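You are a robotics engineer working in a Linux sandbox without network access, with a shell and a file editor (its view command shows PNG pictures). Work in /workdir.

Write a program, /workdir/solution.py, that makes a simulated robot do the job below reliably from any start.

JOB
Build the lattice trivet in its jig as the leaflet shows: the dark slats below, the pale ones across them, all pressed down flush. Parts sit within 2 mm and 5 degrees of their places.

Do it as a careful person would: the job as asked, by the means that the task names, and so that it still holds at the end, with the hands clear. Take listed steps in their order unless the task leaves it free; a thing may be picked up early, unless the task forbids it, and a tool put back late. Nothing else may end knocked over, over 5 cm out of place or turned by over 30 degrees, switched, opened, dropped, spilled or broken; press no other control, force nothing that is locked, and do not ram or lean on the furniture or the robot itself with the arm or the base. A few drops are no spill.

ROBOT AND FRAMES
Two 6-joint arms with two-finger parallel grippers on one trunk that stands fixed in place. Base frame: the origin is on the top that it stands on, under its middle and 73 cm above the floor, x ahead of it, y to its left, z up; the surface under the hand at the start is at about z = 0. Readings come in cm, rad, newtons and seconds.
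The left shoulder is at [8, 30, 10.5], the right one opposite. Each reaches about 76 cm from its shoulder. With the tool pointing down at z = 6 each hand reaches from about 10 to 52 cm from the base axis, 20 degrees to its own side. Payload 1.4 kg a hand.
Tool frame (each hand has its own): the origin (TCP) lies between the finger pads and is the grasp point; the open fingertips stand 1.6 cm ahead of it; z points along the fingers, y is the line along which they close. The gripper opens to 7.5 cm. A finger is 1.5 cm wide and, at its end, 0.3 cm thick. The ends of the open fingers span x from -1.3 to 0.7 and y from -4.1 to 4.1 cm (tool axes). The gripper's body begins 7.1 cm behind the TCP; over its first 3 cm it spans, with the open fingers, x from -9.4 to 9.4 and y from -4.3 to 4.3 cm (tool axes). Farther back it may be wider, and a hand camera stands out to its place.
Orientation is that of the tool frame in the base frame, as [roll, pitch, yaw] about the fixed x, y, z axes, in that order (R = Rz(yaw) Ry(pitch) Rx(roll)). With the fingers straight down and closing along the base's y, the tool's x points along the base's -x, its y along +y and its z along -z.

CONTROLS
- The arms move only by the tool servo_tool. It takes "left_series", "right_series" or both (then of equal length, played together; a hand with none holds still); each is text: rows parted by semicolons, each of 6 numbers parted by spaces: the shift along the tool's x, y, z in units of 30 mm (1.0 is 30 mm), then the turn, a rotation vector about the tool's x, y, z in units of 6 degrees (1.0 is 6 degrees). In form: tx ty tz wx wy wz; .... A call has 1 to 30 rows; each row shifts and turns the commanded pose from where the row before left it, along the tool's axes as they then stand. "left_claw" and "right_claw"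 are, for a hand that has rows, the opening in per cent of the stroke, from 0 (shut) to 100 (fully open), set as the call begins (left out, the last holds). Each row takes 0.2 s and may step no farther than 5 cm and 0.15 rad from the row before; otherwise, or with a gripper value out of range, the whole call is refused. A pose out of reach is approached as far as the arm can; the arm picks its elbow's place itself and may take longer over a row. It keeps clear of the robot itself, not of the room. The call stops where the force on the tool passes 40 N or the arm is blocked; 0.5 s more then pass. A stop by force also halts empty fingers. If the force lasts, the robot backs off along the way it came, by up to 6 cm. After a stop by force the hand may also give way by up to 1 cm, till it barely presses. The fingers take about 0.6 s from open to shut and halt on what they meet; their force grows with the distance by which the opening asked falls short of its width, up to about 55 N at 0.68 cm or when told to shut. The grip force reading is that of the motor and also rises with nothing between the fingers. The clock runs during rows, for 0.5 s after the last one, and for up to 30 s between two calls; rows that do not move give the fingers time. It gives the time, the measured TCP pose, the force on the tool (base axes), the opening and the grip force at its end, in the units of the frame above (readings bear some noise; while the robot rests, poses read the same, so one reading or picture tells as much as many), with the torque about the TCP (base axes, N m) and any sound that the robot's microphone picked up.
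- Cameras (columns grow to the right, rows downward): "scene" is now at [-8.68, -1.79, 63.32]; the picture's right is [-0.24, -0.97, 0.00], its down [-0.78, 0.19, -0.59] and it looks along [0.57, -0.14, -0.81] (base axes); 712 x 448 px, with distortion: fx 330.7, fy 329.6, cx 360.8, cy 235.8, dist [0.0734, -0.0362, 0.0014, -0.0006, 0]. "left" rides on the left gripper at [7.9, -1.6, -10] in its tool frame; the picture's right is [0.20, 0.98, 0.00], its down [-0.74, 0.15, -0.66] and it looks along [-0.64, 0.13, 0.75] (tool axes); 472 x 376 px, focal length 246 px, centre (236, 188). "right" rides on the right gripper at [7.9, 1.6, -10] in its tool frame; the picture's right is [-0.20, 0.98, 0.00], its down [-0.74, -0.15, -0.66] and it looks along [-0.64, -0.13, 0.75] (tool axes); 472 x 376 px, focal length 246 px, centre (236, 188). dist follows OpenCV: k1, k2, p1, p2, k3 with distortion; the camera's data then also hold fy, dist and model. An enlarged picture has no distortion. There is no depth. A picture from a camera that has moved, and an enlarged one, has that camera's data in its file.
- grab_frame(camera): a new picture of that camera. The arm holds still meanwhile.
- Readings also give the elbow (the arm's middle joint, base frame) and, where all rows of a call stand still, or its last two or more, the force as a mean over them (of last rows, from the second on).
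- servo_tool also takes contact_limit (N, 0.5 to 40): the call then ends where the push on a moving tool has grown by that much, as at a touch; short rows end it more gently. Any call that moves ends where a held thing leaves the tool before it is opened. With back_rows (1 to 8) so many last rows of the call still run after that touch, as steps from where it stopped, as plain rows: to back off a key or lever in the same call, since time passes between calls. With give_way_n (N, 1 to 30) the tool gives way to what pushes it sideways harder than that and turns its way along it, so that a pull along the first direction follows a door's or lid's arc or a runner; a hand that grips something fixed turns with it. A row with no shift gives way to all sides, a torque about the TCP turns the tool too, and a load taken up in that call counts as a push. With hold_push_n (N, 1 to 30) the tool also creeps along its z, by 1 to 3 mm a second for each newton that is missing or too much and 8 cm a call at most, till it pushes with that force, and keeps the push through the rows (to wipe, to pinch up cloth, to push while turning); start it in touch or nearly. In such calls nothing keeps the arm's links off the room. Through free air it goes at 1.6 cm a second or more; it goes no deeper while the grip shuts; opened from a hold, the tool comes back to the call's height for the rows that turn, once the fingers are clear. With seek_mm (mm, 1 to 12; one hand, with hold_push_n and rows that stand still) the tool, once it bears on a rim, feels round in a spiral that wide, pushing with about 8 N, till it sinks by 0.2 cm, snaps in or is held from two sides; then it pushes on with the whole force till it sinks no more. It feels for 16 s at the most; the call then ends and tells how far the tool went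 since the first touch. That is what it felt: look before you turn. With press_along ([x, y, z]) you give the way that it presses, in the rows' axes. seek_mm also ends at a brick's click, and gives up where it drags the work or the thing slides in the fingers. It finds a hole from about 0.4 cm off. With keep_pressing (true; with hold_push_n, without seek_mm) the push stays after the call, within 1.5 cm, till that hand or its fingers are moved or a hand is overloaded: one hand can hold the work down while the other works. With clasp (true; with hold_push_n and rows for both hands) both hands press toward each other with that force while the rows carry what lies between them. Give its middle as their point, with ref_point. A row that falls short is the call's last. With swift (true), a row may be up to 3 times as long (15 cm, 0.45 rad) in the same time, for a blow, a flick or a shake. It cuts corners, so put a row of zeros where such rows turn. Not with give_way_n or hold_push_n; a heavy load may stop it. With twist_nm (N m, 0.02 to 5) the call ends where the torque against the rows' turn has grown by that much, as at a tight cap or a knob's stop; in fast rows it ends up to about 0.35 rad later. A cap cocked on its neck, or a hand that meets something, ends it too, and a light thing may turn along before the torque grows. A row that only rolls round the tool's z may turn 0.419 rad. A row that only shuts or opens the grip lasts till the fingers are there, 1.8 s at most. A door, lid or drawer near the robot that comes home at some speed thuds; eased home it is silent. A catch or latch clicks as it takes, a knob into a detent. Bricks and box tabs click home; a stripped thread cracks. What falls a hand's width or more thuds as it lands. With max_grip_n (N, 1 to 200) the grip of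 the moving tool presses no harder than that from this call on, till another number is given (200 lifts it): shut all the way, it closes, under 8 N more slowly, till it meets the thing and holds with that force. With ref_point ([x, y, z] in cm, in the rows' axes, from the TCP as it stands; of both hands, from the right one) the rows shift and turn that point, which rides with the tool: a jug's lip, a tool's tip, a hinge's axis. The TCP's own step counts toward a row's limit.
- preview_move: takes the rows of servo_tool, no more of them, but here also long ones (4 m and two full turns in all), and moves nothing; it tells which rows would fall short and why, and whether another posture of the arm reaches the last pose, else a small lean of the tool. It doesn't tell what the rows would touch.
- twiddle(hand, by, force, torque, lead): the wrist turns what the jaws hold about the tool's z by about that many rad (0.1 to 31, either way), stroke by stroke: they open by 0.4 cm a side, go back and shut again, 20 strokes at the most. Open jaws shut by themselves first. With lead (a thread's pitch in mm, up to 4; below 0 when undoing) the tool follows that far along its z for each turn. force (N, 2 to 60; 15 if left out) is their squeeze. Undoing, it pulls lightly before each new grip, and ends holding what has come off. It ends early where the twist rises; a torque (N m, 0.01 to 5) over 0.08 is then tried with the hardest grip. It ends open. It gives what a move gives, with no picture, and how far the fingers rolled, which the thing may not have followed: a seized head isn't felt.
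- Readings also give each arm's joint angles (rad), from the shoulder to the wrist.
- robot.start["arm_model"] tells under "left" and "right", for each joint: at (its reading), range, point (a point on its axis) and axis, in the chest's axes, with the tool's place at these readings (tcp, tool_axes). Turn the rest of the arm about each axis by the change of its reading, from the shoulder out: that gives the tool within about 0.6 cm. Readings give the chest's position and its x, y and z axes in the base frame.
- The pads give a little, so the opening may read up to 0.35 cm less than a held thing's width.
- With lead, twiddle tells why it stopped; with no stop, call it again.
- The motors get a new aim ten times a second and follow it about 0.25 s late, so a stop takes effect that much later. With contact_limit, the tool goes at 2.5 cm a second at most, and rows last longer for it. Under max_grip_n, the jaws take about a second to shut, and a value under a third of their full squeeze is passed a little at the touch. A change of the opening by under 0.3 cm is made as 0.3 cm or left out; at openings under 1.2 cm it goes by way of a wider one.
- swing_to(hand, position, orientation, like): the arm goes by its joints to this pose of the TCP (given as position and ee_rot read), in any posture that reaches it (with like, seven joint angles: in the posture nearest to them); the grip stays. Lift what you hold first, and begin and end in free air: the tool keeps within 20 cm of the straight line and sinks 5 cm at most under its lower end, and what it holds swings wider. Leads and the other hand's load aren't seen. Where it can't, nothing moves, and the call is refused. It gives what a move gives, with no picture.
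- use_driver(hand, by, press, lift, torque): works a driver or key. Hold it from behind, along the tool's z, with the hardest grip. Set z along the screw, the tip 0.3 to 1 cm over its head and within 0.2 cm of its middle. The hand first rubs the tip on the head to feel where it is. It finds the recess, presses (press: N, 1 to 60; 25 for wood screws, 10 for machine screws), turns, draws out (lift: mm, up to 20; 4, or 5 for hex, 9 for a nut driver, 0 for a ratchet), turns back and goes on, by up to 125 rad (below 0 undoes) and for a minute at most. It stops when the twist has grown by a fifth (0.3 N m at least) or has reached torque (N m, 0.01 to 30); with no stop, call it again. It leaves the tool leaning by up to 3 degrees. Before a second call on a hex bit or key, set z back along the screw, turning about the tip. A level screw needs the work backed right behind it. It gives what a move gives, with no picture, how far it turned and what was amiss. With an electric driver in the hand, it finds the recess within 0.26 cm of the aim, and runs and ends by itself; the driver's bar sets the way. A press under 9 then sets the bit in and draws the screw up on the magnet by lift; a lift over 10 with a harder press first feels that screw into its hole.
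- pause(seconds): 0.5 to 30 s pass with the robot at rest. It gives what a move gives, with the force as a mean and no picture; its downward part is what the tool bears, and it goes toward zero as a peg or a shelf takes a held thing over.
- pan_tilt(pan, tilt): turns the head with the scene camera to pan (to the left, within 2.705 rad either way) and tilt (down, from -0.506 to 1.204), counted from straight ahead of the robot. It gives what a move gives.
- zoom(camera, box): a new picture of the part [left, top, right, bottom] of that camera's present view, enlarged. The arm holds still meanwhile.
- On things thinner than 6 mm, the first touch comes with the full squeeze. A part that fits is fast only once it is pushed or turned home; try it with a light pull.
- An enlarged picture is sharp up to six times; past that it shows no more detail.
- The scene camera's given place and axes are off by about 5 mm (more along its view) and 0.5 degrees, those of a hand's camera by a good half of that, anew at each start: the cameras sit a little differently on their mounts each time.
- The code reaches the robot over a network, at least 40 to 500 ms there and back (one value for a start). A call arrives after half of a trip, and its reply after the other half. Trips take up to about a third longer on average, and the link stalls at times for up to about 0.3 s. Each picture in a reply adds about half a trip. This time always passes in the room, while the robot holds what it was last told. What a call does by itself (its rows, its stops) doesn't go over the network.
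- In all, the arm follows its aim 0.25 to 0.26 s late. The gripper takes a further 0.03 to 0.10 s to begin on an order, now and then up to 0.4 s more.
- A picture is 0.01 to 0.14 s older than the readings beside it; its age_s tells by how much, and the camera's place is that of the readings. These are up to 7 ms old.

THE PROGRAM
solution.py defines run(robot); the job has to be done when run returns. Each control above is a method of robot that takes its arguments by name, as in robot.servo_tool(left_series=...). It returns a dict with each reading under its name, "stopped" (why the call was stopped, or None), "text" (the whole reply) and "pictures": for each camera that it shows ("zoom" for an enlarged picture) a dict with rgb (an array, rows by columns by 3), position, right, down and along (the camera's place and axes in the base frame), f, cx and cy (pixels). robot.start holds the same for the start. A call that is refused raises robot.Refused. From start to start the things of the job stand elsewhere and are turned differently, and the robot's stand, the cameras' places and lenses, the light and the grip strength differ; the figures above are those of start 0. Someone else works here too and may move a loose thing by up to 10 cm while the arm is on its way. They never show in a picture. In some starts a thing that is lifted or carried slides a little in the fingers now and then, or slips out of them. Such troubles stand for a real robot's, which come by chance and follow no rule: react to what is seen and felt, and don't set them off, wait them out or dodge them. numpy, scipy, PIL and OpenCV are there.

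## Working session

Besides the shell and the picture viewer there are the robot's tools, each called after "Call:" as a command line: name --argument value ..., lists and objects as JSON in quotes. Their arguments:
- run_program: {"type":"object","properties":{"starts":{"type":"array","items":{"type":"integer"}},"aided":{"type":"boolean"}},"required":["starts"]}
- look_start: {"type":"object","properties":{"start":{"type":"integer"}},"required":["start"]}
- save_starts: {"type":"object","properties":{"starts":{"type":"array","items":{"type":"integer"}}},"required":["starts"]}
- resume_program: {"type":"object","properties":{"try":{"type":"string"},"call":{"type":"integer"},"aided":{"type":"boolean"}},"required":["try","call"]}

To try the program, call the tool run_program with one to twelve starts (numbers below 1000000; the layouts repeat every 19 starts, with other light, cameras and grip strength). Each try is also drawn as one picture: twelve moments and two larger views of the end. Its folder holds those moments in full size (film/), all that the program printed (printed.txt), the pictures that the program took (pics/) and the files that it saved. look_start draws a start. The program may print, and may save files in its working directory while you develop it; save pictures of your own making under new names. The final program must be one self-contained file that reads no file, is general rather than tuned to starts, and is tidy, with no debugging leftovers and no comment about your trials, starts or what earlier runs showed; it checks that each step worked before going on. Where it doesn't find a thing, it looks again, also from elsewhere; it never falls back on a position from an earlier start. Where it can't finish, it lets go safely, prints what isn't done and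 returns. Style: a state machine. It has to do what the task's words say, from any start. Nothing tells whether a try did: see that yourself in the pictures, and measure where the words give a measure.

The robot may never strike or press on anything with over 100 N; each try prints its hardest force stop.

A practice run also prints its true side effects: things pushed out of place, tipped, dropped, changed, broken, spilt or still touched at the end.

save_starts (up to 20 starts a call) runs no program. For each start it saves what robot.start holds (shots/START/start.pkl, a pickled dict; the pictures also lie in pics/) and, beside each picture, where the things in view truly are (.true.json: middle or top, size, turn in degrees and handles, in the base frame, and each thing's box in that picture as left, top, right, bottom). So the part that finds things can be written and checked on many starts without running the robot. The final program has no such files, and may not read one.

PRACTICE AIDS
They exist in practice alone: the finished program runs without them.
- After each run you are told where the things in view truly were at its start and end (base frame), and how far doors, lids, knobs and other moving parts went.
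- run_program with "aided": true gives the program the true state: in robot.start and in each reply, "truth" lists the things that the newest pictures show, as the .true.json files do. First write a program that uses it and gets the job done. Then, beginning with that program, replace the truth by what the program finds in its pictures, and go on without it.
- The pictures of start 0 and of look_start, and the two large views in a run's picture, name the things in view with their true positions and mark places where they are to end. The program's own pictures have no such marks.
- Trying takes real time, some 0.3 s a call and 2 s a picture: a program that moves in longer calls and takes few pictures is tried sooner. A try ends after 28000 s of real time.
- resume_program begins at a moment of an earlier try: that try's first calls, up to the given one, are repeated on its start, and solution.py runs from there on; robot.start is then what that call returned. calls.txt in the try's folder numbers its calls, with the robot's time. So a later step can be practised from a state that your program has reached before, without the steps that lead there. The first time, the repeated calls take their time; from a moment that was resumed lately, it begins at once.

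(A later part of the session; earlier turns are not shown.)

```bash
cd /workdir && wc -l src/*.py exp/*.py && cat src/10_geometry.py src/20_vision.py
```

```text
  171 src/10_geometry.py
  177 src/20_vision.py
  231 src/30_survey.py
  242 src/40_arm.py
   88 src/50_plan.py
   21 src/90_rec.py
   30 exp/base.py
   21 exp/e1.py
   25 exp/e2.py
   38 exp/e3.py
   45 exp/e4.py
   35 exp/e5.py
   76 exp/e6.py
  102 exp/e7.py
   27 exp/kin.py
   49 exp/vis.py
 1378 total
"""Builds the lattice trivet in its jig.

Lengths are in cm, angles in rad and poses are 4 x 4 matrices. The head camera
finds the jig and the slats, each arm is calibrated against the jig with its
hand camera, and a state machine (class Job) then sets one slat after another.
"""
import itertools
from collections import namedtuple

import cv2
import numpy as np
from scipy.optimize import least_squares
from scipy.spatial.transform import Rotation

# ------------------------------------------------------------------ geometry

EX, EY, EZ = np.eye(3)
DEG = np.pi / 180


def rot(axis, angle):
    """Rotation matrix about the axis 'x', 'y' or 'z'."""
    c, s = np.cos(angle), np.sin(angle)
    i, j = {'x': (1, 2), 'y': (2, 0), 'z': (0, 1)}[axis]
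    R = np.eye(3)
    R[i, i], R[i, j], R[j, i], R[j, j] = c, -s, s, c
    return R


def pose(position=(0, 0, 0), R=None):
    T = np.eye(4)
    T[:3, 3] = position
    if R is not None:
        T[:3, :3] = R
    return T


def turn(axis, angle):
    return pose(R=rot(axis, angle))


def inv(T):
    return pose(-T[:3, :3].T @ T[:3, 3], T[:3, :3].T)


def apply(T, points):
    return np.asarray(points) @ T[:3, :3].T + T[:3, 3]


def from_vector(d):
    """Pose from a shift and a rotation vector."""
    return pose(d[:3], cv2.Rodrigues(np.array(d[3:], float))[0])


def to_vector(T):
    return np.r_[T[:3, 3], Rotation.from_matrix(T[:3, :3]).as_rotvec()]


def unit(v):
    return v / np.maximum(np.linalg.norm(v, axis=-1, keepdims=True), 1e-9)


def heading(T):
    return np.arctan2(T[1, 0], T[0, 0])


def levelled(T, z):
    return pose([T[0, 3], T[1, 3], z], rot('z', heading(T)))


def box_distance(points, boxes):
    """Signed distance of each point from the nearest of the boxes (low, high corner)."""
    q = np.maximum(boxes[:, 0] - points[:, None], points[:, None] - boxes[:, 1])
    return (np.linalg.norm(np.maximum(q, 0), axis=2) + np.minimum(q.max(2), 0)).min(1)


def crosses(starts, ends, boxes):
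    """Whether each segment passes through one of the boxes."""
    way = (ends - starts)[:, None] + 1e-9
    a, b = (boxes[:, 0] - starts[:, None]) / way, (boxes[:, 1] - starts[:, None]) / way
    enter, leave = np.minimum(a, b).max(2), np.maximum(a, b).min(2)
    return ((enter < leave) & (leave > 0) & (enter < 1)).any(1)


# -------------------------------------------------------------------- models

class Shape:
    """A rigid thing: points on its edges, to find it, and boxes that fill it.

    An edge is given by its ends, the normals of its two faces and its bevel.
    """

    def __init__(self, look, edges, boxes, spacing=0.4):
        rows = []
        for p, q, face_a, face_b, bevel in edges:
            p, q = np.array(p, float), np.array(q, float)
            length = np.linalg.norm(q - p)
            count = max(1, round((length - 0.3) / spacing))
            for t in 0.15 + (np.arange(count) + 0.5) / count * (length - 0.3):
                rows.append(np.r_[p + t * unit(q - p), unit(q - p), face_a, face_b, bevel])
        self.look, self.edges, self.boxes = look, np.array(rows), np.array(boxes, float)


THICK, HIGH, NOTCH, PITCH = 1.2, 2.2, 1.3, 4.0
JIG_TOP, GROOVE_DEPTH, BOARD_TOP = 3.9, 0.5, 0.9


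class Slat(Shape):
    """A kind of slat. Its x runs along it; its z points up in the finished trivet."""

    def __init__(self, name, look, length, notches):
        self.name, self.length = name, length
        self.notches = (np.arange(notches) - (notches - 1) / 2) * PITCH
        up = 1 if look == 'dark' else -1
        cuts = np.r_[-length / 2, (self.notches[:, None] + [-NOTCH / 2, NOTCH / 2]).ravel(), length / 2]
        profile = [(cuts[0], -1)]
        for i in range(len(cuts) - 1):
            profile += [(cuts[i], 1 - i % 2), (cuts[i + 1], 1 - i % 2)]
        profile = np.array([(x, 0, z * up * HIGH / 2) for x, z in profile + [(cuts[-1], -1)]])
        ahead = np.roll(profile, -1, 0)
        normals = up * np.cross(unit(ahead - profile), EY)
        edges = []
        for p, q, normal, before in zip(profile, ahead, normals, np.roll(normals, 1, 0)):
            for side in (-EY, EY):
                edges.append((p + side * THICK / 2, q + side * THICK / 2, normal, side, 0.08))
            if p[2]:
                edges.append((p - EY * THICK / 2, p + EY * THICK / 2, normal, before, 0.15))
        spans = [(cuts[0], cuts[-1], -up)] + [(a, b, up) for a, b in cuts.reshape(-1, 2)]
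        boxes = [[(a, -THICK / 2, min(0, z * HIGH / 2)), (b, THICK / 2, max(0, z * HIGH / 2))] for a, b, z in spans]
        super().__init__(look, edges, boxes)


LONG_DARK = Slat('long dark slat', 'dark', 21.0, 5)
SHORT_DARK = Slat('short dark slat', 'dark', 13.5, 3)
LONG_PALE = Slat('long pale slat', 'pale', 17.5, 4)
SHORT_PALE = Slat('short pale slat', 'pale', 9.5, 2)

Slot = namedtuple('Slot', 'step kind pose')
SEAT = HIGH / 2 - GROOVE_DEPTH
SLOTS = ([Slot(step, kind, pose([0, v, SEAT]))
          for step, kind, v in ((1, LONG_DARK, -2), (1, LONG_DARK, 2), (2, SHORT_DARK, -6), (2, SHORT_DARK, 6))]
         + [Slot(step, kind, pose([u, 0, SEAT], rot('z', np.pi / 2)))
            for step, kind, u in ((3, LONG_PALE, 0), (4, LONG_PALE, -4), (4, LONG_PALE, 4),
                                  (5, SHORT_PALE, -8), (5, SHORT_PALE, 8))])


def rim(x, y, half_x, half_y, outward=1):
    """The four upper edges of a block (outward = 1) or of a pocket (-1)."""
    corners = np.array([(x + i * half_x, y + j * half_y, 0) for i, j in ((1, -1), (1, 1), (-1, 1), (-1, -1))])
    return [(p, q, EZ, outward * np.cross(unit(q - p), EZ), 0) for p, q in zip(corners, np.roll(corners, -1, 0))]


def make_jig():
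    """The jig; its origin is the middle of its top and its x runs along the dark slats."""
    grooves = np.array([(0, s.pose[1, 3], s.kind.length / 2 + 0.05, 0.65) if s.kind.look == 'dark'
                        else (s.pose[0, 3], 0, 0.8, s.kind.length / 2 + 0.25) for s in SLOTS])
    edges = rim(0, 0, 13, 10.5) + [e for groove in grooves for e in rim(*groove, outward=-1)]
    jig = Shape('jig', edges, [[(-13, -10.5, -JIG_TOP), (13, 10.5, 0)]], spacing=0.5)
    near = (abs(jig.edges[:, None, :2] - grooves[:, :2]) < grooves[:, 2:] + 0.15).all(2)
    jig.edges = jig.edges[near.sum(1) < 2]
    return jig


JIG = make_jig()
BOARD = Shape('board', rim(0, 0, 12.5, 15.5), [[(-12.5, -15.5, -BOARD_TOP), (12.5, 15.5, 0)]], spacing=0.8)
LEAFLET = Shape('leaflet', rim(6, 0, 6, 21)[1:], [[(0, -21, -1), (31, 21, 0)]], spacing=0.8)
LEAFLET_SLOPE = 62 * DEG

Thing = namedtuple('Thing', 'shape pose')


# -------------------------------------------------------------------- vision

Fit = namedtuple('Fit', 'pose quality count')
Outline = namedtuple('Outline', 'points pixels inward cues weights')


def colour_cues(rgb):
    """Brightness, redness and blueness: their differences do not depend on the exposure."""
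    logs = np.log(np.maximum(rgb, 0) + 6)
    return logs @ np.float32([[0.2, 3, -1], [0.8, -4.8, 0], [0, 1.8, 1]])


class View:
    """A picture with its camera's pose, in which things are fitted by their edges."""

    def __init__(self, picture, camera):
        self.rgb = picture['rgb'].astype(np.float32)
        self.focal = picture['f']
        self.centre = np.array([picture['cx'], picture['cy']]) - 0.5
        self.camera = camera
        self.hidden = np.zeros(self.rgb.shape[:2], np.uint8)
        self.blurs, self.fields = {}, {}

    def project(self, points, T=np.eye(4)):
        X = apply(inv(self.camera) @ T, points)
        return X[..., :2] / np.maximum(X[..., 2:], 0.5) * self.focal + self.centre

    def on_plane(self, pixels, z):
        rays = np.c_[(pixels - self.centre) / self.focal, np.ones(len(pixels))] @ self.camera[:3, :3].T
        return self.camera[:3, 3] + rays * ((z - self.camera[2, 3]) / rays[:, 2:])

    def shows(self, pixels):
        size = np.array(self.hidden.shape[::-1])
        ij = np.clip(pixels, 0, size - 1).astype(int)
        return ((pixels > 3) & (pixels < size - 4)).all(-1) & (self.hidden[ij[..., 1], ij[..., 0]] == 0)

    def hide(self, points, margin=3):
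        """Leaves out of all fits what lies behind the hull of these points."""
        hull = cv2.convexHull(np.clip(self.project(points), -5000, 5000).round().astype(np.int32))
        cv2.fillConvexPoly(self.hidden, hull, 1)
        cv2.polylines(self.hidden, [hull], True, 1, 2 * margin)
        self.fields = {}

    def blurred(self, sigma):
        if sigma not in self.blurs:
            self.blurs[sigma] = cv2.GaussianBlur(self.rgb, (0, 0), sigma)
        return self.blurs[sigma]

    def field(self, sigma):
        """Smoothed directions in which the three colour cues rise."""
        if sigma not in self.fields:
            cues = colour_cues(self.blurred(1.3))
            gx, gy = (cv2.Sobel(cues, cv2.CV_32F, *d, scale=1 / 8) for d in ((1, 0), (0, 1)))
            power = gx * gx + gy * gy
            gain = np.sqrt(power) / (power + np.float32([0.03, 0.07, 0.03]) ** 2)
            gain[self.hidden > 0] = 0
            self.fields[sigma] = [cv2.GaussianBlur(g * gain, (0, 0), sigma) for g in (gx, gy)]
        return self.fields[sigma]

    def outline(self, shape, T, others=()):
        """The visible edge points of a thing, and how the colour should change across each."""
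        point, along, face_a, face_b, bevel = np.split(shape.edges, [3, 6, 9, 12], 1)
        eye = apply(inv(T), self.camera[:3, 3])
        ray = unit(eye - point)
        front_a, front_b = (ray * face_a).sum(1) > 0, (ray * face_b).sum(1) > 0
        crease = front_a & front_b
        up_a, up_b = face_a @ T[2, :3], face_b @ T[2, :3]
        first = np.where(crease, up_a >= up_b, front_a)[:, None]
        face, other = np.where(first, face_a, face_b), np.where(first, face_b, face_a)
        across = unit(np.cross(along, ray))
        lean = abs((across * face).sum(1)) - abs((across * other).sum(1))
        share = np.where(crease, 0.5 * (shape.look != 'pale'), lean < 0)[:, None]
        point = point - bevel * (share * face + (1 - share) * other)
        pixels = self.project(point, T)
        keep = (front_a | front_b) & self.shows(pixels)
        inner = shape.boxes + [[0.1], [-0.1]]
        keep &= ~crosses(point, eye, inner)
        for thing in others:
            M = inv(thing.pose) @ T
            keep &= ~crosses(apply(M, point + 0.3 * ray), apply(M, eye), thing.shape.boxes + [[-0.1], [0.1]])
        point, pixels, face, other, along, ray = (a[keep] for a in (point, pixels, face, other, along, ray))
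        tangent = unit(self.project(point + 0.01 * along, T) - pixels)
        inward = np.c_[-tangent[:, 1], tangent[:, 0]]
        inward *= np.sign((inward * (self.project(point - 0.01 * other, T) - pixels)).sum(1))[:, None]
        top = face @ T[2, :3] > 0.7
        free = ~crease[keep] & ~crosses(point, point - 30 * ray, inner)
        cues, weights = np.zeros((len(point), 3), np.float32), np.ones(len(point))
        if shape.look == 'dark':
            cues[free, 1], cues[top & ~free, 0] = 1, 1
            weights[~free] = 0.4
        elif shape.look == 'pale':
            cues[top, 0] = 1
            weights[~top] = 0.5
        else:
            cues[:] = {'jig': (1, 0, 0), 'leaflet': (1, 0, 0), 'board': (0, 0, 1), 'finger': (-1, 0, 0)}[shape.look]
        return Outline(point, pixels, inward, cues, weights)

    def edges_near(self, line, radius):
        """For each outline point, the offset of the likeliest edge in the picture and its merit."""
        sigma = 0.7 if radius < 5 else 1.4
        step, span = 0.7 * sigma, 4
        count = int(2.5 * radius / step) + span
        offsets = np.arange(-count, count + 1) * step
        xy = (line.pixels[:, None] + offsets[:, None] * line.inward[:, None]).astype(np.float32)
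        rgb = cv2.remap(self.blurred(sigma), xy, None, cv2.INTER_CUBIC, borderMode=cv2.BORDER_REPLICATE)
        cues = colour_cues(rgb)
        change = cues[:, 2 * span:] - cues[:, :-2 * span]
        contrast = np.where(line.cues.any(1)[:, None], (change * line.cues[:, None]).sum(2), abs(change).max(2))
        contrast = np.maximum(contrast, 0) ** 2
        slope = np.linalg.norm(rgb[:, 2:] - rgb[:, :-2], axis=2)[:, span - 2:2 - span]
        a, b, c = slope[:, :-2], slope[:, 1:-1], slope[:, 2:]
        merit = ((b >= a) & (b > c)) * contrast / (contrast + 0.12 ** 2) * b / (b + 5)
        found = offsets[span:-span] + step * 0.5 * (a - c) / np.minimum(a - 2 * b + c, -1e-6)
        best = np.arange(len(rgb)), (merit * np.exp(-0.5 * (found / radius) ** 2)).argmax(1)
        return found[best] * (merit[best] > 0), merit[best]

    def jacobian(self, line, T):
        """How far the outline points move across their edges with a small motion of the thing."""
        M = inv(self.camera) @ T
        X = apply(M, line.points)
        g = np.c_[line.inward, -(line.inward * X[:, :2]).sum(1) / X[:, 2]] * self.focal / X[:, 2:] @ M[:3, :3]
        return np.c_[g, np.cross(line.points, g)]

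    def search(self, shape, guesses, shifts, others=(), sigma=2.5, keep=3):
        """The best few of the guessed poses, each tried with all the shifts (base frame)."""
        gx, gy = self.field(sigma)
        found = []
        for T in guesses:
            line = self.outline(shape, T, others)
            use = line.cues.any(1)
            if use.sum() < 10:
                continue
            pixels = self.project(apply(T, line.points[use]) + shifts[:, None]).astype(np.float32)
            nx, ny = line.inward[use].T.astype(np.float32)[..., None] * line.cues[use] * line.weights[use, None]
            score = sum((cv2.remap(g, pixels, None, cv2.INTER_NEAREST) * n).sum((1, 2)) for g, n in ((gx, nx), (gy, ny)))
            for _ in range(keep):
                k = score.argmax()
                found.append((score[k] / np.sqrt(use.sum()), pose(shifts[k]) @ T))
                score[np.linalg.norm(shifts - shifts[k], axis=1) < 0.8] = -np.inf
        return [T for _, T in sorted(found, key=lambda f: -f[0])[:keep]]

    def refine(self, shape, T, spread, others=(), radii=(6, 4, 3, 2, 1.5, 1), prior=None):
        """Fits a thing's pose; spread tells how far it may lie from the prior, in its own axes."""
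        prior = T if prior is None else prior
        stiffness = np.diag(1 / np.square(spread))
        for radius in radii:
            line = self.outline(shape, T, others)
            if len(line.points) < 10:
                return Fit(T, 0, 0)
            offsets, merit = self.edges_near(line, radius)
            J, pull, d = self.jacobian(line, T), to_vector(inv(T) @ prior), np.zeros(6)
            for _ in range(5):
                w = line.weights * merit / (1 + (2 * (offsets - J @ d) / radius) ** 2) ** 2
                d = np.linalg.solve(J.T @ (J * w[:, None]) + stiffness, J.T @ (w * offsets) + stiffness @ pull)
            T = T @ from_vector(d)
        match = merit * np.exp(-0.5 * (offsets - J @ d) ** 2)
        return Fit(T, np.average(match, weights=line.weights), line.weights.sum())

    def across_view(self, reach, step):
        """A grid of shifts at right angles to the line of sight."""
        return grid(self.camera[:3, 0], reach, self.camera[:3, 1], reach, step)


def grid(axis_a, reach_a, axis_b, reach_b, step):
    a, b = np.meshgrid(*(np.arange(-(r // step), r // step + 1) * step for r in (reach_a, reach_b)))
    return a.reshape(-1, 1) * axis_a + b.reshape(-1, 1) * axis_b


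def best_fit(fits):
    return max(fits, key=lambda fit: fit.quality * np.sqrt(fit.count), default=Fit(None, 0, 0))


def camera_pose(picture):
    U, _, V = np.linalg.svd(np.c_[picture['right'], picture['down'], picture['along']])
    return pose(picture['position'], U @ V)
```

```bash
cd /workdir && cat src/30_survey.py
```

```text
# ------------------------------------------------------- finding the things

CELL = 0.25
AREA = (6, 70, -66, 70)
ROLLS = np.arange(4) * np.pi / 2
BAR_LEVEL = 2.5
GOOD_JIG, GOOD_SLAT, SURE_SLAT = 0.4, 0.45, 0.65


def stitch(tiles, camera, focal=900):
    """One view from several enlargements of the same camera, with their exposures matched."""
    spans = np.array([(np.array([(0, 0), t['rgb'].shape[1::-1]]) - (t['cx'], t['cy'])) * focal / t['f'] for t in tiles])
    low, size = spans[:, 0].min(0), np.ptp(spans.reshape(-1, 2), axis=0).astype(int)
    total, weight = np.zeros((size[1], size[0], 3), np.float32), np.zeros((size[1], size[0]), np.float32)
    for tile, span in zip(tiles, spans):
        scale = focal / tile['f']
        warp = np.c_[np.eye(2) * scale, span[0] - low + (scale - 1) / 2]
        rgb = cv2.warpAffine(tile['rgb'].astype(np.float32), warp, size, flags=cv2.INTER_CUBIC)
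        fade = np.outer(*(np.clip(np.minimum(np.arange(n), np.arange(n)[::-1]) - 3, 0, 40) for n in tile['rgb'].shape[:2]))
        share = cv2.warpAffine(fade.astype(np.float32), warp, size)
        both = (share > 1) & (weight > 1)
        if both.any():
            rgb *= np.median((total[both].sum(1) / weight[both] + 1) / (rgb[both].sum(1) + 1))
        total += rgb * share[..., None]
        weight += share
    view = View({'rgb': total / np.maximum(weight, 1e-3)[..., None], 'f': focal, 'cx': -low[0], 'cy': -low[1]}, camera)
    view.hidden = cv2.dilate((weight < 1).astype(np.uint8), np.ones((7, 7)))
    return view


def from_above(view, z):
    """Colour cues of the work area as if seen from above, with the mask of what the view shows."""
    x, y = np.meshgrid(np.arange(*AREA[:2], CELL), np.arange(*AREA[2:], CELL))
    pixels = view.project(np.dstack([x, y, np.full_like(x, z)])).astype(np.float32)
    return colour_cues(cv2.remap(view.blurred(0.7), pixels, None, cv2.INTER_LINEAR)), view.shows(pixels)


def cell_place(column, row, z):
    return np.array([AREA[0] + column * CELL, AREA[2] + row * CELL, z])


def colour_at(view, points):
    pixels = view.project(points)
    column, row = pixels[view.shows(pixels)].round().astype(int).T
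    return np.median(colour_cues(view.blurred(0.7)[row, column]), axis=0) if len(row) else np.full(3, np.nan)


def jig_colour(view, jig):
    line = view.outline(JIG, jig)
    rim_points = line.points[(abs(line.points[:, :2]) > (12.9, 10.4)).any(1)]
    return colour_at(view, apply(jig, rim_points * 0.94))


def fit_jig(view, guess, reach, turns=(0,), others=(), spread=(2, 2, 2, 0.1, 0.1, 0.1)):
    guesses = view.search(JIG, [guess @ turn('z', a) for a in turns], view.across_view(reach, 0.25), others, keep=4)
    return best_fit(view.refine(JIG, T, spread, others, radii=(8, 6, 4, 3, 2, 1.5, 1, 1)) for T in guesses)


def find_jig(view):
    """The jig is the one large yellowish thing in the work area."""
    cues, shown = from_above(view, JIG_TOP)
    cues -= np.median(cues[shown], axis=0)
    yellow = shown & (cues[..., 2] < -0.12) & (cues[..., 1] < 0.15)
    mass = cv2.GaussianBlur(yellow.astype(np.float32), (0, 0), 6 / CELL)
    return fit_jig(view, pose(cell_place(*cv2.minMaxLoc(mass)[3], JIG_TOP)), 4, np.arange(0, 180, 4) * DEG)


def find_boards(view, jig):
    cues, shown = from_above(view, BOARD_TOP)
    blue = shown & (cues[..., 2] > jig_colour(view, jig)[2] + 0.5)
    blue = cv2.morphologyEx(blue.astype(np.uint8), cv2.MORPH_OPEN, np.ones((3, 3)))
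    mass = cv2.GaussianBlur(blue.astype(np.float32), (0, 0), 8 / CELL)
    boards, others = [], [Thing(JIG, jig)]
    for _ in range(3):
        cell = cv2.minMaxLoc(mass)[3]
        cv2.circle(mass, cell, int(22 / CELL), 0, -1)
        guesses = [pose(cell_place(*cell, BOARD_TOP), rot('z', a)) for a in np.arange(0, 180, 3) * DEG]
        fit = best_fit(view.refine(BOARD, T, [2, 2, 0.02, 0.002, 0.002, 0.1], others)
                       for T in view.search(BOARD, guesses, grid(EX, 7, EY, 7, 0.4), others))
        if fit.quality > 0.4 and all(np.linalg.norm(fit.pose[:3, 3] - b.pose[:3, 3]) > 20 for b in boards):
            boards.append(fit)
    return [Thing(BOARD, fit.pose) for fit in sorted(boards, key=lambda f: -f.quality * f.count)[:2]]


def find_leaflet(view, jig):
    guesses = [pose([60, jig[1, 3], 0], rot('z', a) @ rot('y', -LEAFLET_SLOPE)) for a in np.arange(-8, 9, 2) * DEG]
    fit = best_fit(view.refine(LEAFLET, T, [1, 1, 1, 0.05, 0.05, 0.05])
                   for T in view.search(LEAFLET, guesses, grid(EX, 18, EY, 12, 0.4), [Thing(JIG, jig)]))
    return [Thing(LEAFLET, fit.pose)] if fit.quality > 0.3 else []


def ground_under(points, things):
    """Height of what lies at each of the points: the table or one of the things."""
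    z = np.zeros(len(points))
    for thing in things:
        M = inv(thing.pose)
        start, down = apply(M, points * [1, 1, 0])[:, None], M[:3, 2] + 1e-9
        a, b = (thing.shape.boxes[:, 0] - start) / down, (thing.shape.boxes[:, 1] - start) / down
        bottom, top = np.minimum(a, b).max(2), np.maximum(a, b).min(2)
        z = np.maximum(z, np.where(bottom < top, top, 0).max(1))
    return z


def rest_poses(kind, centre, yaw, roll, things):
    """How a slat may come to rest on the things: level, or tipped over an edge."""
    s = np.linspace(-kind.length / 2, kind.length / 2, 41)
    z = ground_under(centre + s[:, None] * rot('z', yaw)[:, 0], things)
    slopes = np.tan(np.r_[0, np.arange(-35, 35.1, 0.5) * DEG])
    heights = (z - slopes[:, None] * s).max(1)
    picks = {np.argmin(heights + slopes * off + 1e-6 * abs(slopes)) for off in (-0.7, 0.7)}
    half = (HIGH if abs(np.cos(roll)) > 0.5 else THICK) / 2
    return [pose([*centre[:2], heights[k] + half], rot('z', yaw) @ rot('y', -np.arctan(slopes[k])) @ rot('x', roll))
            for k in picks]


def slat_map(cues, look, reference):
    """High where the colour is that of a slat; the reference is the jig's colour in the same camera."""
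    light, red, blue = np.moveaxis(cues - reference, -1, 0)
    if look == 'dark':
        return np.clip(red, 0, 0.6) - 0.3 * np.maximum(abs(blue + 0.2) - 0.4, 0)
    return light - np.maximum(red - 0.05, 0) - 1.5 * np.maximum(abs(blue - 0.35) - 0.15, 0)


def bar_scores(view, kind, reference):
    """For each cell of the work area, how much it looks like the middle of such a slat, and at which heading."""
    cues, shown = from_above(view, BAR_LEVEL)
    image = slat_map(cues, kind.look, reference).astype(np.float32)
    half, side, size = round(kind.length / 2 / CELL), round(2.2 / CELL), int(np.hypot(*image.shape))
    best, angles = np.zeros(image.shape, np.float32), np.zeros(image.shape)
    image[~shown] = np.median(image[shown]) if shown.any() else 0
    ground = cv2.medianBlur(np.clip(image * 80 + 160, 0, 255).astype(np.uint8), 49) / np.float32(80) - 2
    image = np.maximum(image, ground)
    for angle in range(0, 180, 3):
        warp = cv2.getRotationMatrix2D((image.shape[1] / 2, image.shape[0] / 2), angle, 1)
        warp[:, 2] += (size - np.array(image.shape[::-1])) / 2
        strip = cv2.blur(cv2.warpAffine(image, warp, (size, size), borderMode=cv2.BORDER_REPLICATE), (9, 4))
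        ridge = strip - np.maximum(np.roll(strip, side, 0), np.roll(strip, -side, 0))
        ridge /= abs(ridge) + 0.4
        beyond = np.maximum(np.roll(ridge, half + 6, 1), np.roll(ridge, -half - 6, 1))
        score = cv2.blur(ridge, (2 * half - 3, 1)) - 0.15 * np.maximum(beyond, 0)
        score = cv2.warpAffine(score, warp, image.shape[::-1], flags=cv2.WARP_INVERSE_MAP | cv2.INTER_LINEAR)
        angles[score > best] = angle * DEG
        best = np.maximum(best, score)
    return best * shown, angles


def strike_out(scores, view, slat):
    ends = view.on_plane(view.project(np.outer([-0.5, 0.5], EX * slat.shape.length), slat.pose), BAR_LEVEL)
    cells = ((ends[:, :2] - AREA[::2]) / CELL).round().astype(int)
    cv2.line(scores, *map(tuple, cells.tolist()), 0, round(3.4 / CELL))


def has_slat_colour(view, kind, T, reference):
    teeth = kind.boxes[1:, :, 0].mean(1)[:, None] + np.linspace(-0.6, 0.6, 5)
    points = apply(T, teeth.reshape(-1, 1) * EX) + EZ * (abs(T[2, 1]) * THICK + abs(T[2, 2]) * HIGH) / 2
    light, red, blue = colour_at(view, points) - reference
    return red > 0.25 and blue > -0.7 if kind.look == 'dark' else red < 0.15 and 0.1 < blue < 0.75 and light > -0.5


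def fit_bar(view, kind, place, yaw, things):
    """The best fit of a slat, in any of its four attitudes, to a bar seen at this place."""
    guesses, fits = [], []
    for level in (0, BOARD_TOP, JIG_TOP, JIG_TOP + SEAT + HIGH / 2):
        for roll in ROLLS:
            half = (HIGH if abs(np.cos(roll)) > 0.5 else THICK) / 2
            centre = view.on_plane(view.project(place[None]), level + half * (1 if kind.look == 'dark' else 1.8))[0]
            guesses += [(roll, T) for T in rest_poses(kind, centre, yaw, roll, things) if abs(T[2, 3] - half - level) < 1.2]
    way = rot('z', yaw)
    shifts = grid(way[:, 0], 2.4, way[:, 1], 1.2, 0.2)
    for roll in ROLLS:
        tried = [T @ pose(R=T[:3, :3].T @ rot('z', a * DEG) @ T[:3, :3])
                 for r, T in guesses if r == roll for a in (-6, -3, 0, 3, 6)]
        for T in view.search(kind, tried, shifts, things, sigma=1.8, keep=2):
            fits.append((view.refine(kind, T, rest_spread(T, 0.4, 0.05), things, radii=(3, 2, 1.5)), roll))
    settled = []
    for fit, roll in sorted(fits, key=lambda f: -f[0].quality * np.sqrt(f[0].count))[:3]:
        pixel = view.project(fit.pose[None, :3, 3])
        for dz in (-0.6, 0, 0.6):
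            centre = view.on_plane(pixel, fit.pose[2, 3] + dz)[0]
            for T in rest_poses(kind, centre, heading(fit.pose), roll, things):
                T[:3, 3] = view.on_plane(pixel, T[2, 3])[0]
                if not any(abs(T - S).max() < 0.01 for S in settled):
                    settled.append(T)
    settled += [T @ turn('x', a * DEG) for T in settled if abs(T[2, 0]) > 0.01 for a in (-12, 12)]
    return best_fit(view.refine(kind, T, rest_spread(T, 0.08, 0.01), things, radii=(4, 3, 2, 1.5, 1)) for T in settled)


def rest_spread(T, height, tilt):
    """The spread for fitting a slat that is free to slide and turn, but hardly to rise or tilt."""
    roll = 0.1 if abs(T[2, 0]) > 0.01 else tilt
    return [1, 1, height, roll, tilt, 0.1] if abs(T[2, 2]) > 0.7 else [1, height, 1, roll, 0.1, tilt]


def overlap(a, b):
    """The share of slat a that runs along slat b."""
    s = np.linspace(-0.5, 0.5, 21)[:, None] * a.shape.length * EX
    return (box_distance(apply(inv(b.pose) @ a.pose, s), b.shape.boxes) < 0.8).mean()


def find_slats(view, wanted, reference, things):
    """Finds the wanted slats (a list of kinds, the long ones first) besides the known things."""
    fits, known = [], [t for t in things if isinstance(t.shape, Slat)]
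    for thing in things:
        if thing.shape is LEAFLET:
            view.hide(apply(thing.pose, [(0, -21, 0), (0, 21, 0), (31, 21, 0), (31, -21, 0)]))
    for kind in dict.fromkeys(wanted):
        scores, angles = bar_scores(view, kind, reference)
        for slat in known + [slat for fit, slat in fits if fit.quality > SURE_SLAT]:
            strike_out(scores, view, slat)
        for _ in range(wanted.count(kind) + 6):
            sure = sum(slat.shape is kind and fit.quality > SURE_SLAT for fit, slat in fits)
            if scores.max() < 0.06 or sure >= wanted.count(kind):
                break
            cell = cv2.minMaxLoc(scores)[3]
            place, yaw = cell_place(*cell, BAR_LEVEL), angles[cell[::-1]]
            cv2.ellipse(scores, cell, (round(4 / CELL), round(1.5 / CELL)), yaw / DEG, 0, 360, 0, -1)
            fit = fit_bar(view, kind, place, yaw, things)
            if fit.quality > GOOD_SLAT and has_slat_colour(view, kind, fit.pose, reference):
                slat = Thing(kind, fit.pose)
                if all(overlap(slat, other) < 0.4 or fit.quality > f.quality for f, other in fits):
                    fits = [(f, o) for f, o in fits if o.shape is not kind or overlap(slat, o) < 0.4] + [(fit, slat)]
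                if fit.quality > SURE_SLAT:
                    strike_out(scores, view, slat)
    found = []
    for _, slat in sorted(fits, key=lambda f: -f[0].quality * f[0].count ** 0.3):
        spare = wanted.count(slat.shape) - sum(t.shape is slat.shape for t in found)
        if spare and all(overlap(slat, t) < 0.4 for t in found + known):
            found.append(slat)
    return found
```

```bash
cd /workdir && cat src/40_arm.py
```

```text
# ------------------------------------------------------------------- the arms

LIMITS = np.array([[-2.58, -1.536, 0.035, -1.536, 0.035, -2.059], [3.02, 2.06, 3.05, 1.536, 3.107, 2.059]])
PARKED = np.array([-1.7, 0.15, 1.45, 1.4, np.pi / 2, 0])
DOWN = pose(R=np.diag([-1.0, 1, -1]))
OPEN, TIP = 7.5, 1.6
UPPER_ARM, FOREARM, WRIST, HAND = 26.4, np.array([-6, 0, 24.5]), 7.4, np.array([4.4, 0, 16.62])

# Sections of a finger: z in the tool frame, its ends along x and its thickness.
FINGER = np.array([(1.6, -0.55, 0.62, 0.27), (1.1, -0.95, 0.64, 0.33), (0.6, -1.35, 0.65, 0.42), (0, -1.85, 0.65, 0.52),
                   (-1.15, -2.8, 0.66, 0.72), (-2.3, -3.9, 0.7, 1.2), (-4.6, -6.8, 1.0, 2.2), (-6.5, -9.4, 1.5, 2.9)])


def make_fingertips():
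    """The outline of the open fingers as the hand camera sees it."""
    edges = []
    for side in (-1, 1):
        a, b, c, d, e, f = np.array([(0.55, 0, 1.6), (-0.53, 0, 1.62), (-2.57, 0, -0.93), (0.64, 0.27, 1.42),
                                     (0.66, 0.72, -1.15), (0.69, 2.15, -4.63)]) * [1, side, 1] + EY * side * OPEN / 2
        edges += [(a, b, -side * EY, EZ, 0), (b, c, -side * EY, unit(EZ - EX), 0),
                  (d, e, EX, side * EY, 0), (e, f, EX, side * EY, 0)]
    return Shape('finger', edges, [[(-9, -4, -30), (0, 4, -20)]], spacing=0.15)


FINGERTIPS = make_fingertips()
FIXTURES = [Thing(Shape('robot', [], [[(-6, -6, 0), (6, 6, 60)], [(-3, 21, 0), (13, 39, 16)], [(-3, -39, 0), (13, -21, 16)],
                                      [(-3, 19, 0), (14, 41, 0.6)], [(-3, -41, 0), (14, -19, 0.6)]]), pose())]


def finger_points(gap, side):
    return np.array([(x, side * (gap / 2 + y), z) for z, low, high, thick in FINGER
                     for x in np.linspace(low, high, 2 + int(min(high - low, 4) / 0.9)) for y in (0, thick)])


def hand_points(gap):
    body = list(itertools.product(np.linspace(-9.4, 9.4, 7), (-4.3, 0, 4.3), (-7.1, -11.5)))
    return np.vstack([finger_points(gap, -1), finger_points(gap, 1), body])


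def slat_points(kind):
    along = np.linspace(-kind.length / 2, kind.length / 2, int(kind.length) + 1)
    return np.array(list(itertools.product(along, (-THICK / 2, THICK / 2), (-HIGH / 2, HIGH / 2))))


def distance_from(things, points, radii=0.0):
    """How far the points (or balls) keep from the things and the table."""
    nearest = (points[:, 2] - radii).min()
    for thing in things:
        local, boxes = apply(inv(thing.pose), points), thing.shape.boxes
        rough = box_distance(local, np.array([[boxes[:, 0].min(0), boxes[:, 1].max(0)]])) - radii
        close = rough < min(nearest, 3)
        if close.any():
            nearest = min(nearest, (box_distance(local[close], boxes) - (radii + 0 * rough)[close]).min())
    return min(nearest, 3)


class Trouble(Exception):
    """A step did not work as planned."""


class Arm:
    """One arm: its readings, the model that turns them into true poses, and its moves."""

    ERROR_SPREAD = np.array([0.035] * 6 + [0.01] * 3 + [0.8, 0.8, 0.15, 0.002, 0.002] + [0.05] * 3 + [0.004] * 3)

    def __init__(self, robot, name):
        self.robot, self.name, self.side = robot, name, 1 if name == 'left' else -1
        along = unit(np.array([-0.643, 0.134 * self.side, 0.754]))
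        right = unit(np.cross(EZ, along)) * -1
        self.fingertip_mount = pose([7.89, -1.655 * self.side, -9.885], np.c_[right, np.cross(along, right), along])
        self.errors = np.zeros(len(self.ERROR_SPREAD))
        self.sightings, self.reference = [], None
        self.load = None
        self.take(robot.start)
        self.aim = self.joints

    # Kinematics as the motors see them.

    def links(self, q):
        """The elbow, the two wrist joints and the tool's pose."""
        R = rot('z', -self.side * q[0])
        elbow = [6, 30 * self.side, 10.5] + R @ (2 * EX + rot('y', q[1]) @ EZ * UPPER_ARM)
        pitch = elbow + R @ rot('y', q[1] + q[2]) @ FOREARM
        R = R @ rot('y', q[1] + q[2] + q[3])
        wrist = pitch + R @ EZ * WRIST
        R = R @ rot('x', self.side * (np.pi / 2 - q[4])) @ rot('z', -self.side * q[5])
        return elbow, pitch, wrist, pose(wrist + R @ HAND, R)

    def nominal(self, q):
        return self.links(q)[-1]

    def solve(self, T):
        w = T[:3, 3] - T[:3, :3] @ HAND - [6, 30 * self.side, 10.5]
        azimuth = np.arctan2(w[1], w[0])
        R = rot('z', -azimuth) @ T[:3, :3]
        pitch = np.arctan2(R[0, 2], R[2, 2]) % (2 * np.pi)
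        out, up = np.hypot(*w[:2]) - 2 - WRIST * np.sin(pitch), w[2] - WRIST * np.cos(pitch)
        forearm = np.linalg.norm(FOREARM)
        cosine = (out ** 2 + up ** 2 - UPPER_ARM ** 2 - forearm ** 2) / (2 * UPPER_ARM * forearm)
        bend = np.arccos(np.clip(cosine, -1, 1))
        shoulder = np.arctan2(out, up) - np.arctan2(forearm * np.sin(bend), UPPER_ARM + forearm * np.cos(bend))
        elbow = bend - np.arctan2(FOREARM[0], FOREARM[2])
        return np.array([-self.side * azimuth, shoulder, elbow, pitch - shoulder - elbow,
                         np.pi / 2 + self.side * np.arcsin(R[1, 2]), -self.side * np.arctan2(R[1, 0], R[1, 1])])

    # The true pose: joint offsets, sag, the base's place and the camera's mount are estimated.

    def bends(self, q, errors):
        fore = np.sin(q[1] + q[2] - 0.24)
        return errors[:6] + np.r_[0, errors[6:9] * [np.sin(q[1]) + 0.7 * fore, fore, np.sin(q[1:4].sum())], 0, 0]

    def tool_at(self, q, errors=None):
        errors = self.errors if errors is None else errors
        return from_vector(np.r_[errors[9:14], 0]) @ self.nominal(q + self.bends(q, errors))

    def mount(self, errors=None):
        return from_vector((self.errors if errors is None else errors)[14:]) @ self.fingertip_mount

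    def joints_for(self, T):
        q = self.solve(inv(from_vector(np.r_[self.errors[9:14], 0])) @ T)
        return q - self.bends(q - self.bends(q, self.errors), self.errors)

    def margin(self, q):
        """How far the posture keeps from the ends of the joints' travel and from a stretched elbow."""
        return min((q - LIMITS[0]).min(), (LIMITS[1] - q).min(), (q[2] - 0.5) / 3, (2.7 - q[2]) / 3)

    @property
    def tool(self):
        return self.tool_at(self.joints)

    def calibrate(self, camera):
        """Refits the model to all true camera poses seen so far, the present one included."""
        self.sightings.append((self.joints, camera))

        def misfit(errors):
            gaps = [to_vector(inv(self.tool_at(q, errors)) @ seen @ inv(self.mount(errors))) for q, seen in self.sightings]
            return np.r_[np.ravel(gaps / np.array([0.06, 0.06, 0.06, 0.003, 0.003, 0.005])), errors / self.ERROR_SPREAD]

        self.errors = least_squares(misfit, self.errors, x_scale=self.ERROR_SPREAD).x

    # The hand camera.

    def look(self):
        """A picture from the hand camera, with the hand itself left out of all fits."""
        picture = self.robot.grab_frame(camera=self.name)['pictures'][self.name]
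        if not self.sightings:
            view = View(picture, self.fingertip_mount)
            guesses = view.search(FINGERTIPS, [pose()], view.across_view(1.4, 0.08))
            fit = best_fit(view.refine(FINGERTIPS, T, [0.4] * 3 + [0.004] * 3, prior=pose()) for T in guesses)
            if fit.quality > 0.5:
                self.fingertip_mount = inv(fit.pose) @ self.fingertip_mount
        view = View(picture, self.tool @ self.mount())
        for side in (-1, 1):
            points = finger_points(self.gap, side)
            for part in (points[:, 2] > -1.2, points[:, 2] < -1.1):
                view.hide(apply(self.tool, points[part]))
        view.hidden[285:] = 1
        return view

    # Keeping clear.

    def clearance(self, q, things, gap, load=None):
        """How far the arm, with the fingers so far open and a slat in them, keeps from the things."""
        T = self.tool_at(q)
        elbow, pitch, wrist, _ = self.links(q)
        balls = np.vstack([np.linspace(elbow, pitch, 5), wrist, apply(T, [-4.4, 0, -13])])
        points = hand_points(gap)
        if load:
            points = np.vstack([points, apply(load.pose, slat_points(load.shape))])
        things = things + FIXTURES
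        return min(distance_from(things, apply(T, points)), distance_from(things, balls, 4.5))

    def raised(self, q, height):
        """The posture that much higher; the tool leans outward where the wrist cannot keep it."""
        T = pose(EZ * height) @ self.tool_at(q)
        axis = rot('z', -self.side * q[0]) @ -EY
        for lean in np.arange(0, 60, 2) * DEG:
            higher = self.joints_for(pose(T[:3, 3], from_vector(np.r_[0, 0, 0, axis * lean])[:3, :3] @ T[:3, :3]))
            if higher[3] < LIMITS[1, 3] - 0.02:
                break
        return higher

    def between(self, a, b, pace=1.0):
        """Postures along the straight way through joint space, about a row apart."""
        d = to_vector(inv(self.nominal(a)) @ self.nominal(b))
        count = max(np.linalg.norm(d[:3]) / 2.8, np.linalg.norm(d[3:]) / 0.1, abs(b - a).max() / 0.08) / pace
        return list(np.linspace(a, b, int(count) + 2)[1:])

    def route(self, goal, things, gap):
        """A free way to the goal: straight if it can be, else up, across and down."""
        def way_up(q, level):
            return [self.raised(q, h) for h in np.arange(1.5, level - self.tool_at(q)[2, 3] + 1.5, 1.5)]

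        ends = [self.clearance(q, things, gap, self.load) for q in (self.aim, goal)]
        for level in (0, 7, 9, 11, 14, 18, 24):
            up, down = [self.aim] + way_up(self.aim, level), way_up(goal, level)[::-1] + [goal]
            across = self.between(up[-1], down[0])
            path = up[1:] + across + down[1:]
            needs = [min(ends[0] - 0.1, 1.2)] * (len(up) - 1) + [1.2] * len(across) + [min(ends[1] - 0.1, 1.2)] * (len(down) - 1)
            if len(across) < 3:
                needs = np.minimum(needs, min(ends) - 0.1)
            if all(self.margin(q) > 0 and self.clearance(q, things, gap, self.load) > need for q, need in zip(path, needs)):
                return path
        raise Trouble('no free way for the %s arm' % self.name)

    # Moving.

    def take(self, reply):
        read = lambda key: reply['%s_%s' % (self.name, key)]
        self.joints = self.solve(pose(read('position'), Rotation.from_euler('xyz', read('ee_rot')).as_matrix()))
        self.gap, self.force = read('finger_gap'), np.array(read('wrist_force'))

    def follow(self, path, gap=None, rest=1, **options):
        """Runs through the postures, one a row. Raises Trouble if the arm was stopped on the way."""
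        path = list(path) or [self.aim]
        path += path[-1:] * rest
        if gap is not None:
            options[self.name + '_claw'] = float(np.clip(gap / OPEN * 100, 0, 100))
        while path:
            part, path = path[:30], path[30:]
            poses = [self.nominal(q) for q in [self.aim] + part]
            rows = [to_vector(inv(a) @ b) / np.repeat([3, 6 * DEG], 3) for a, b in zip(poses, poses[1:])]
            options[self.name + '_series'] = '; '.join(' '.join('%.5f' % v for v in row) for row in rows)
            reply = self.robot.servo_tool(**options)
            self.take(reply)
            self.aim = part[-1]
            if reply['stopped'] or any('out of reach' in key for key in reply):
                self.aim = self.joints
                raise Trouble('the %s arm was stopped: %s' % (self.name, reply['stopped'] or 'out of reach'))

    def line_to(self, T, step=1.0, start=None):
        """Postures along a straight line to the pose T."""
        start = self.tool_at(self.aim) if start is None else start
        d = to_vector(inv(start) @ T)
        count = int(max(np.linalg.norm(d[:3]), np.linalg.norm(d[3:]) * 20) / step) + 1
        path = [self.joints_for(start @ from_vector(d * k / count)) for k in range(1, count + 1)]
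        return [np.clip(q, LIMITS[0] + 0.004, LIMITS[1] - 0.004) for q in path]

    def travel(self, goal, things, gap=None):
        self.follow(self.route(goal, things, max(self.gap, gap or 0)), gap, rest=2)
```

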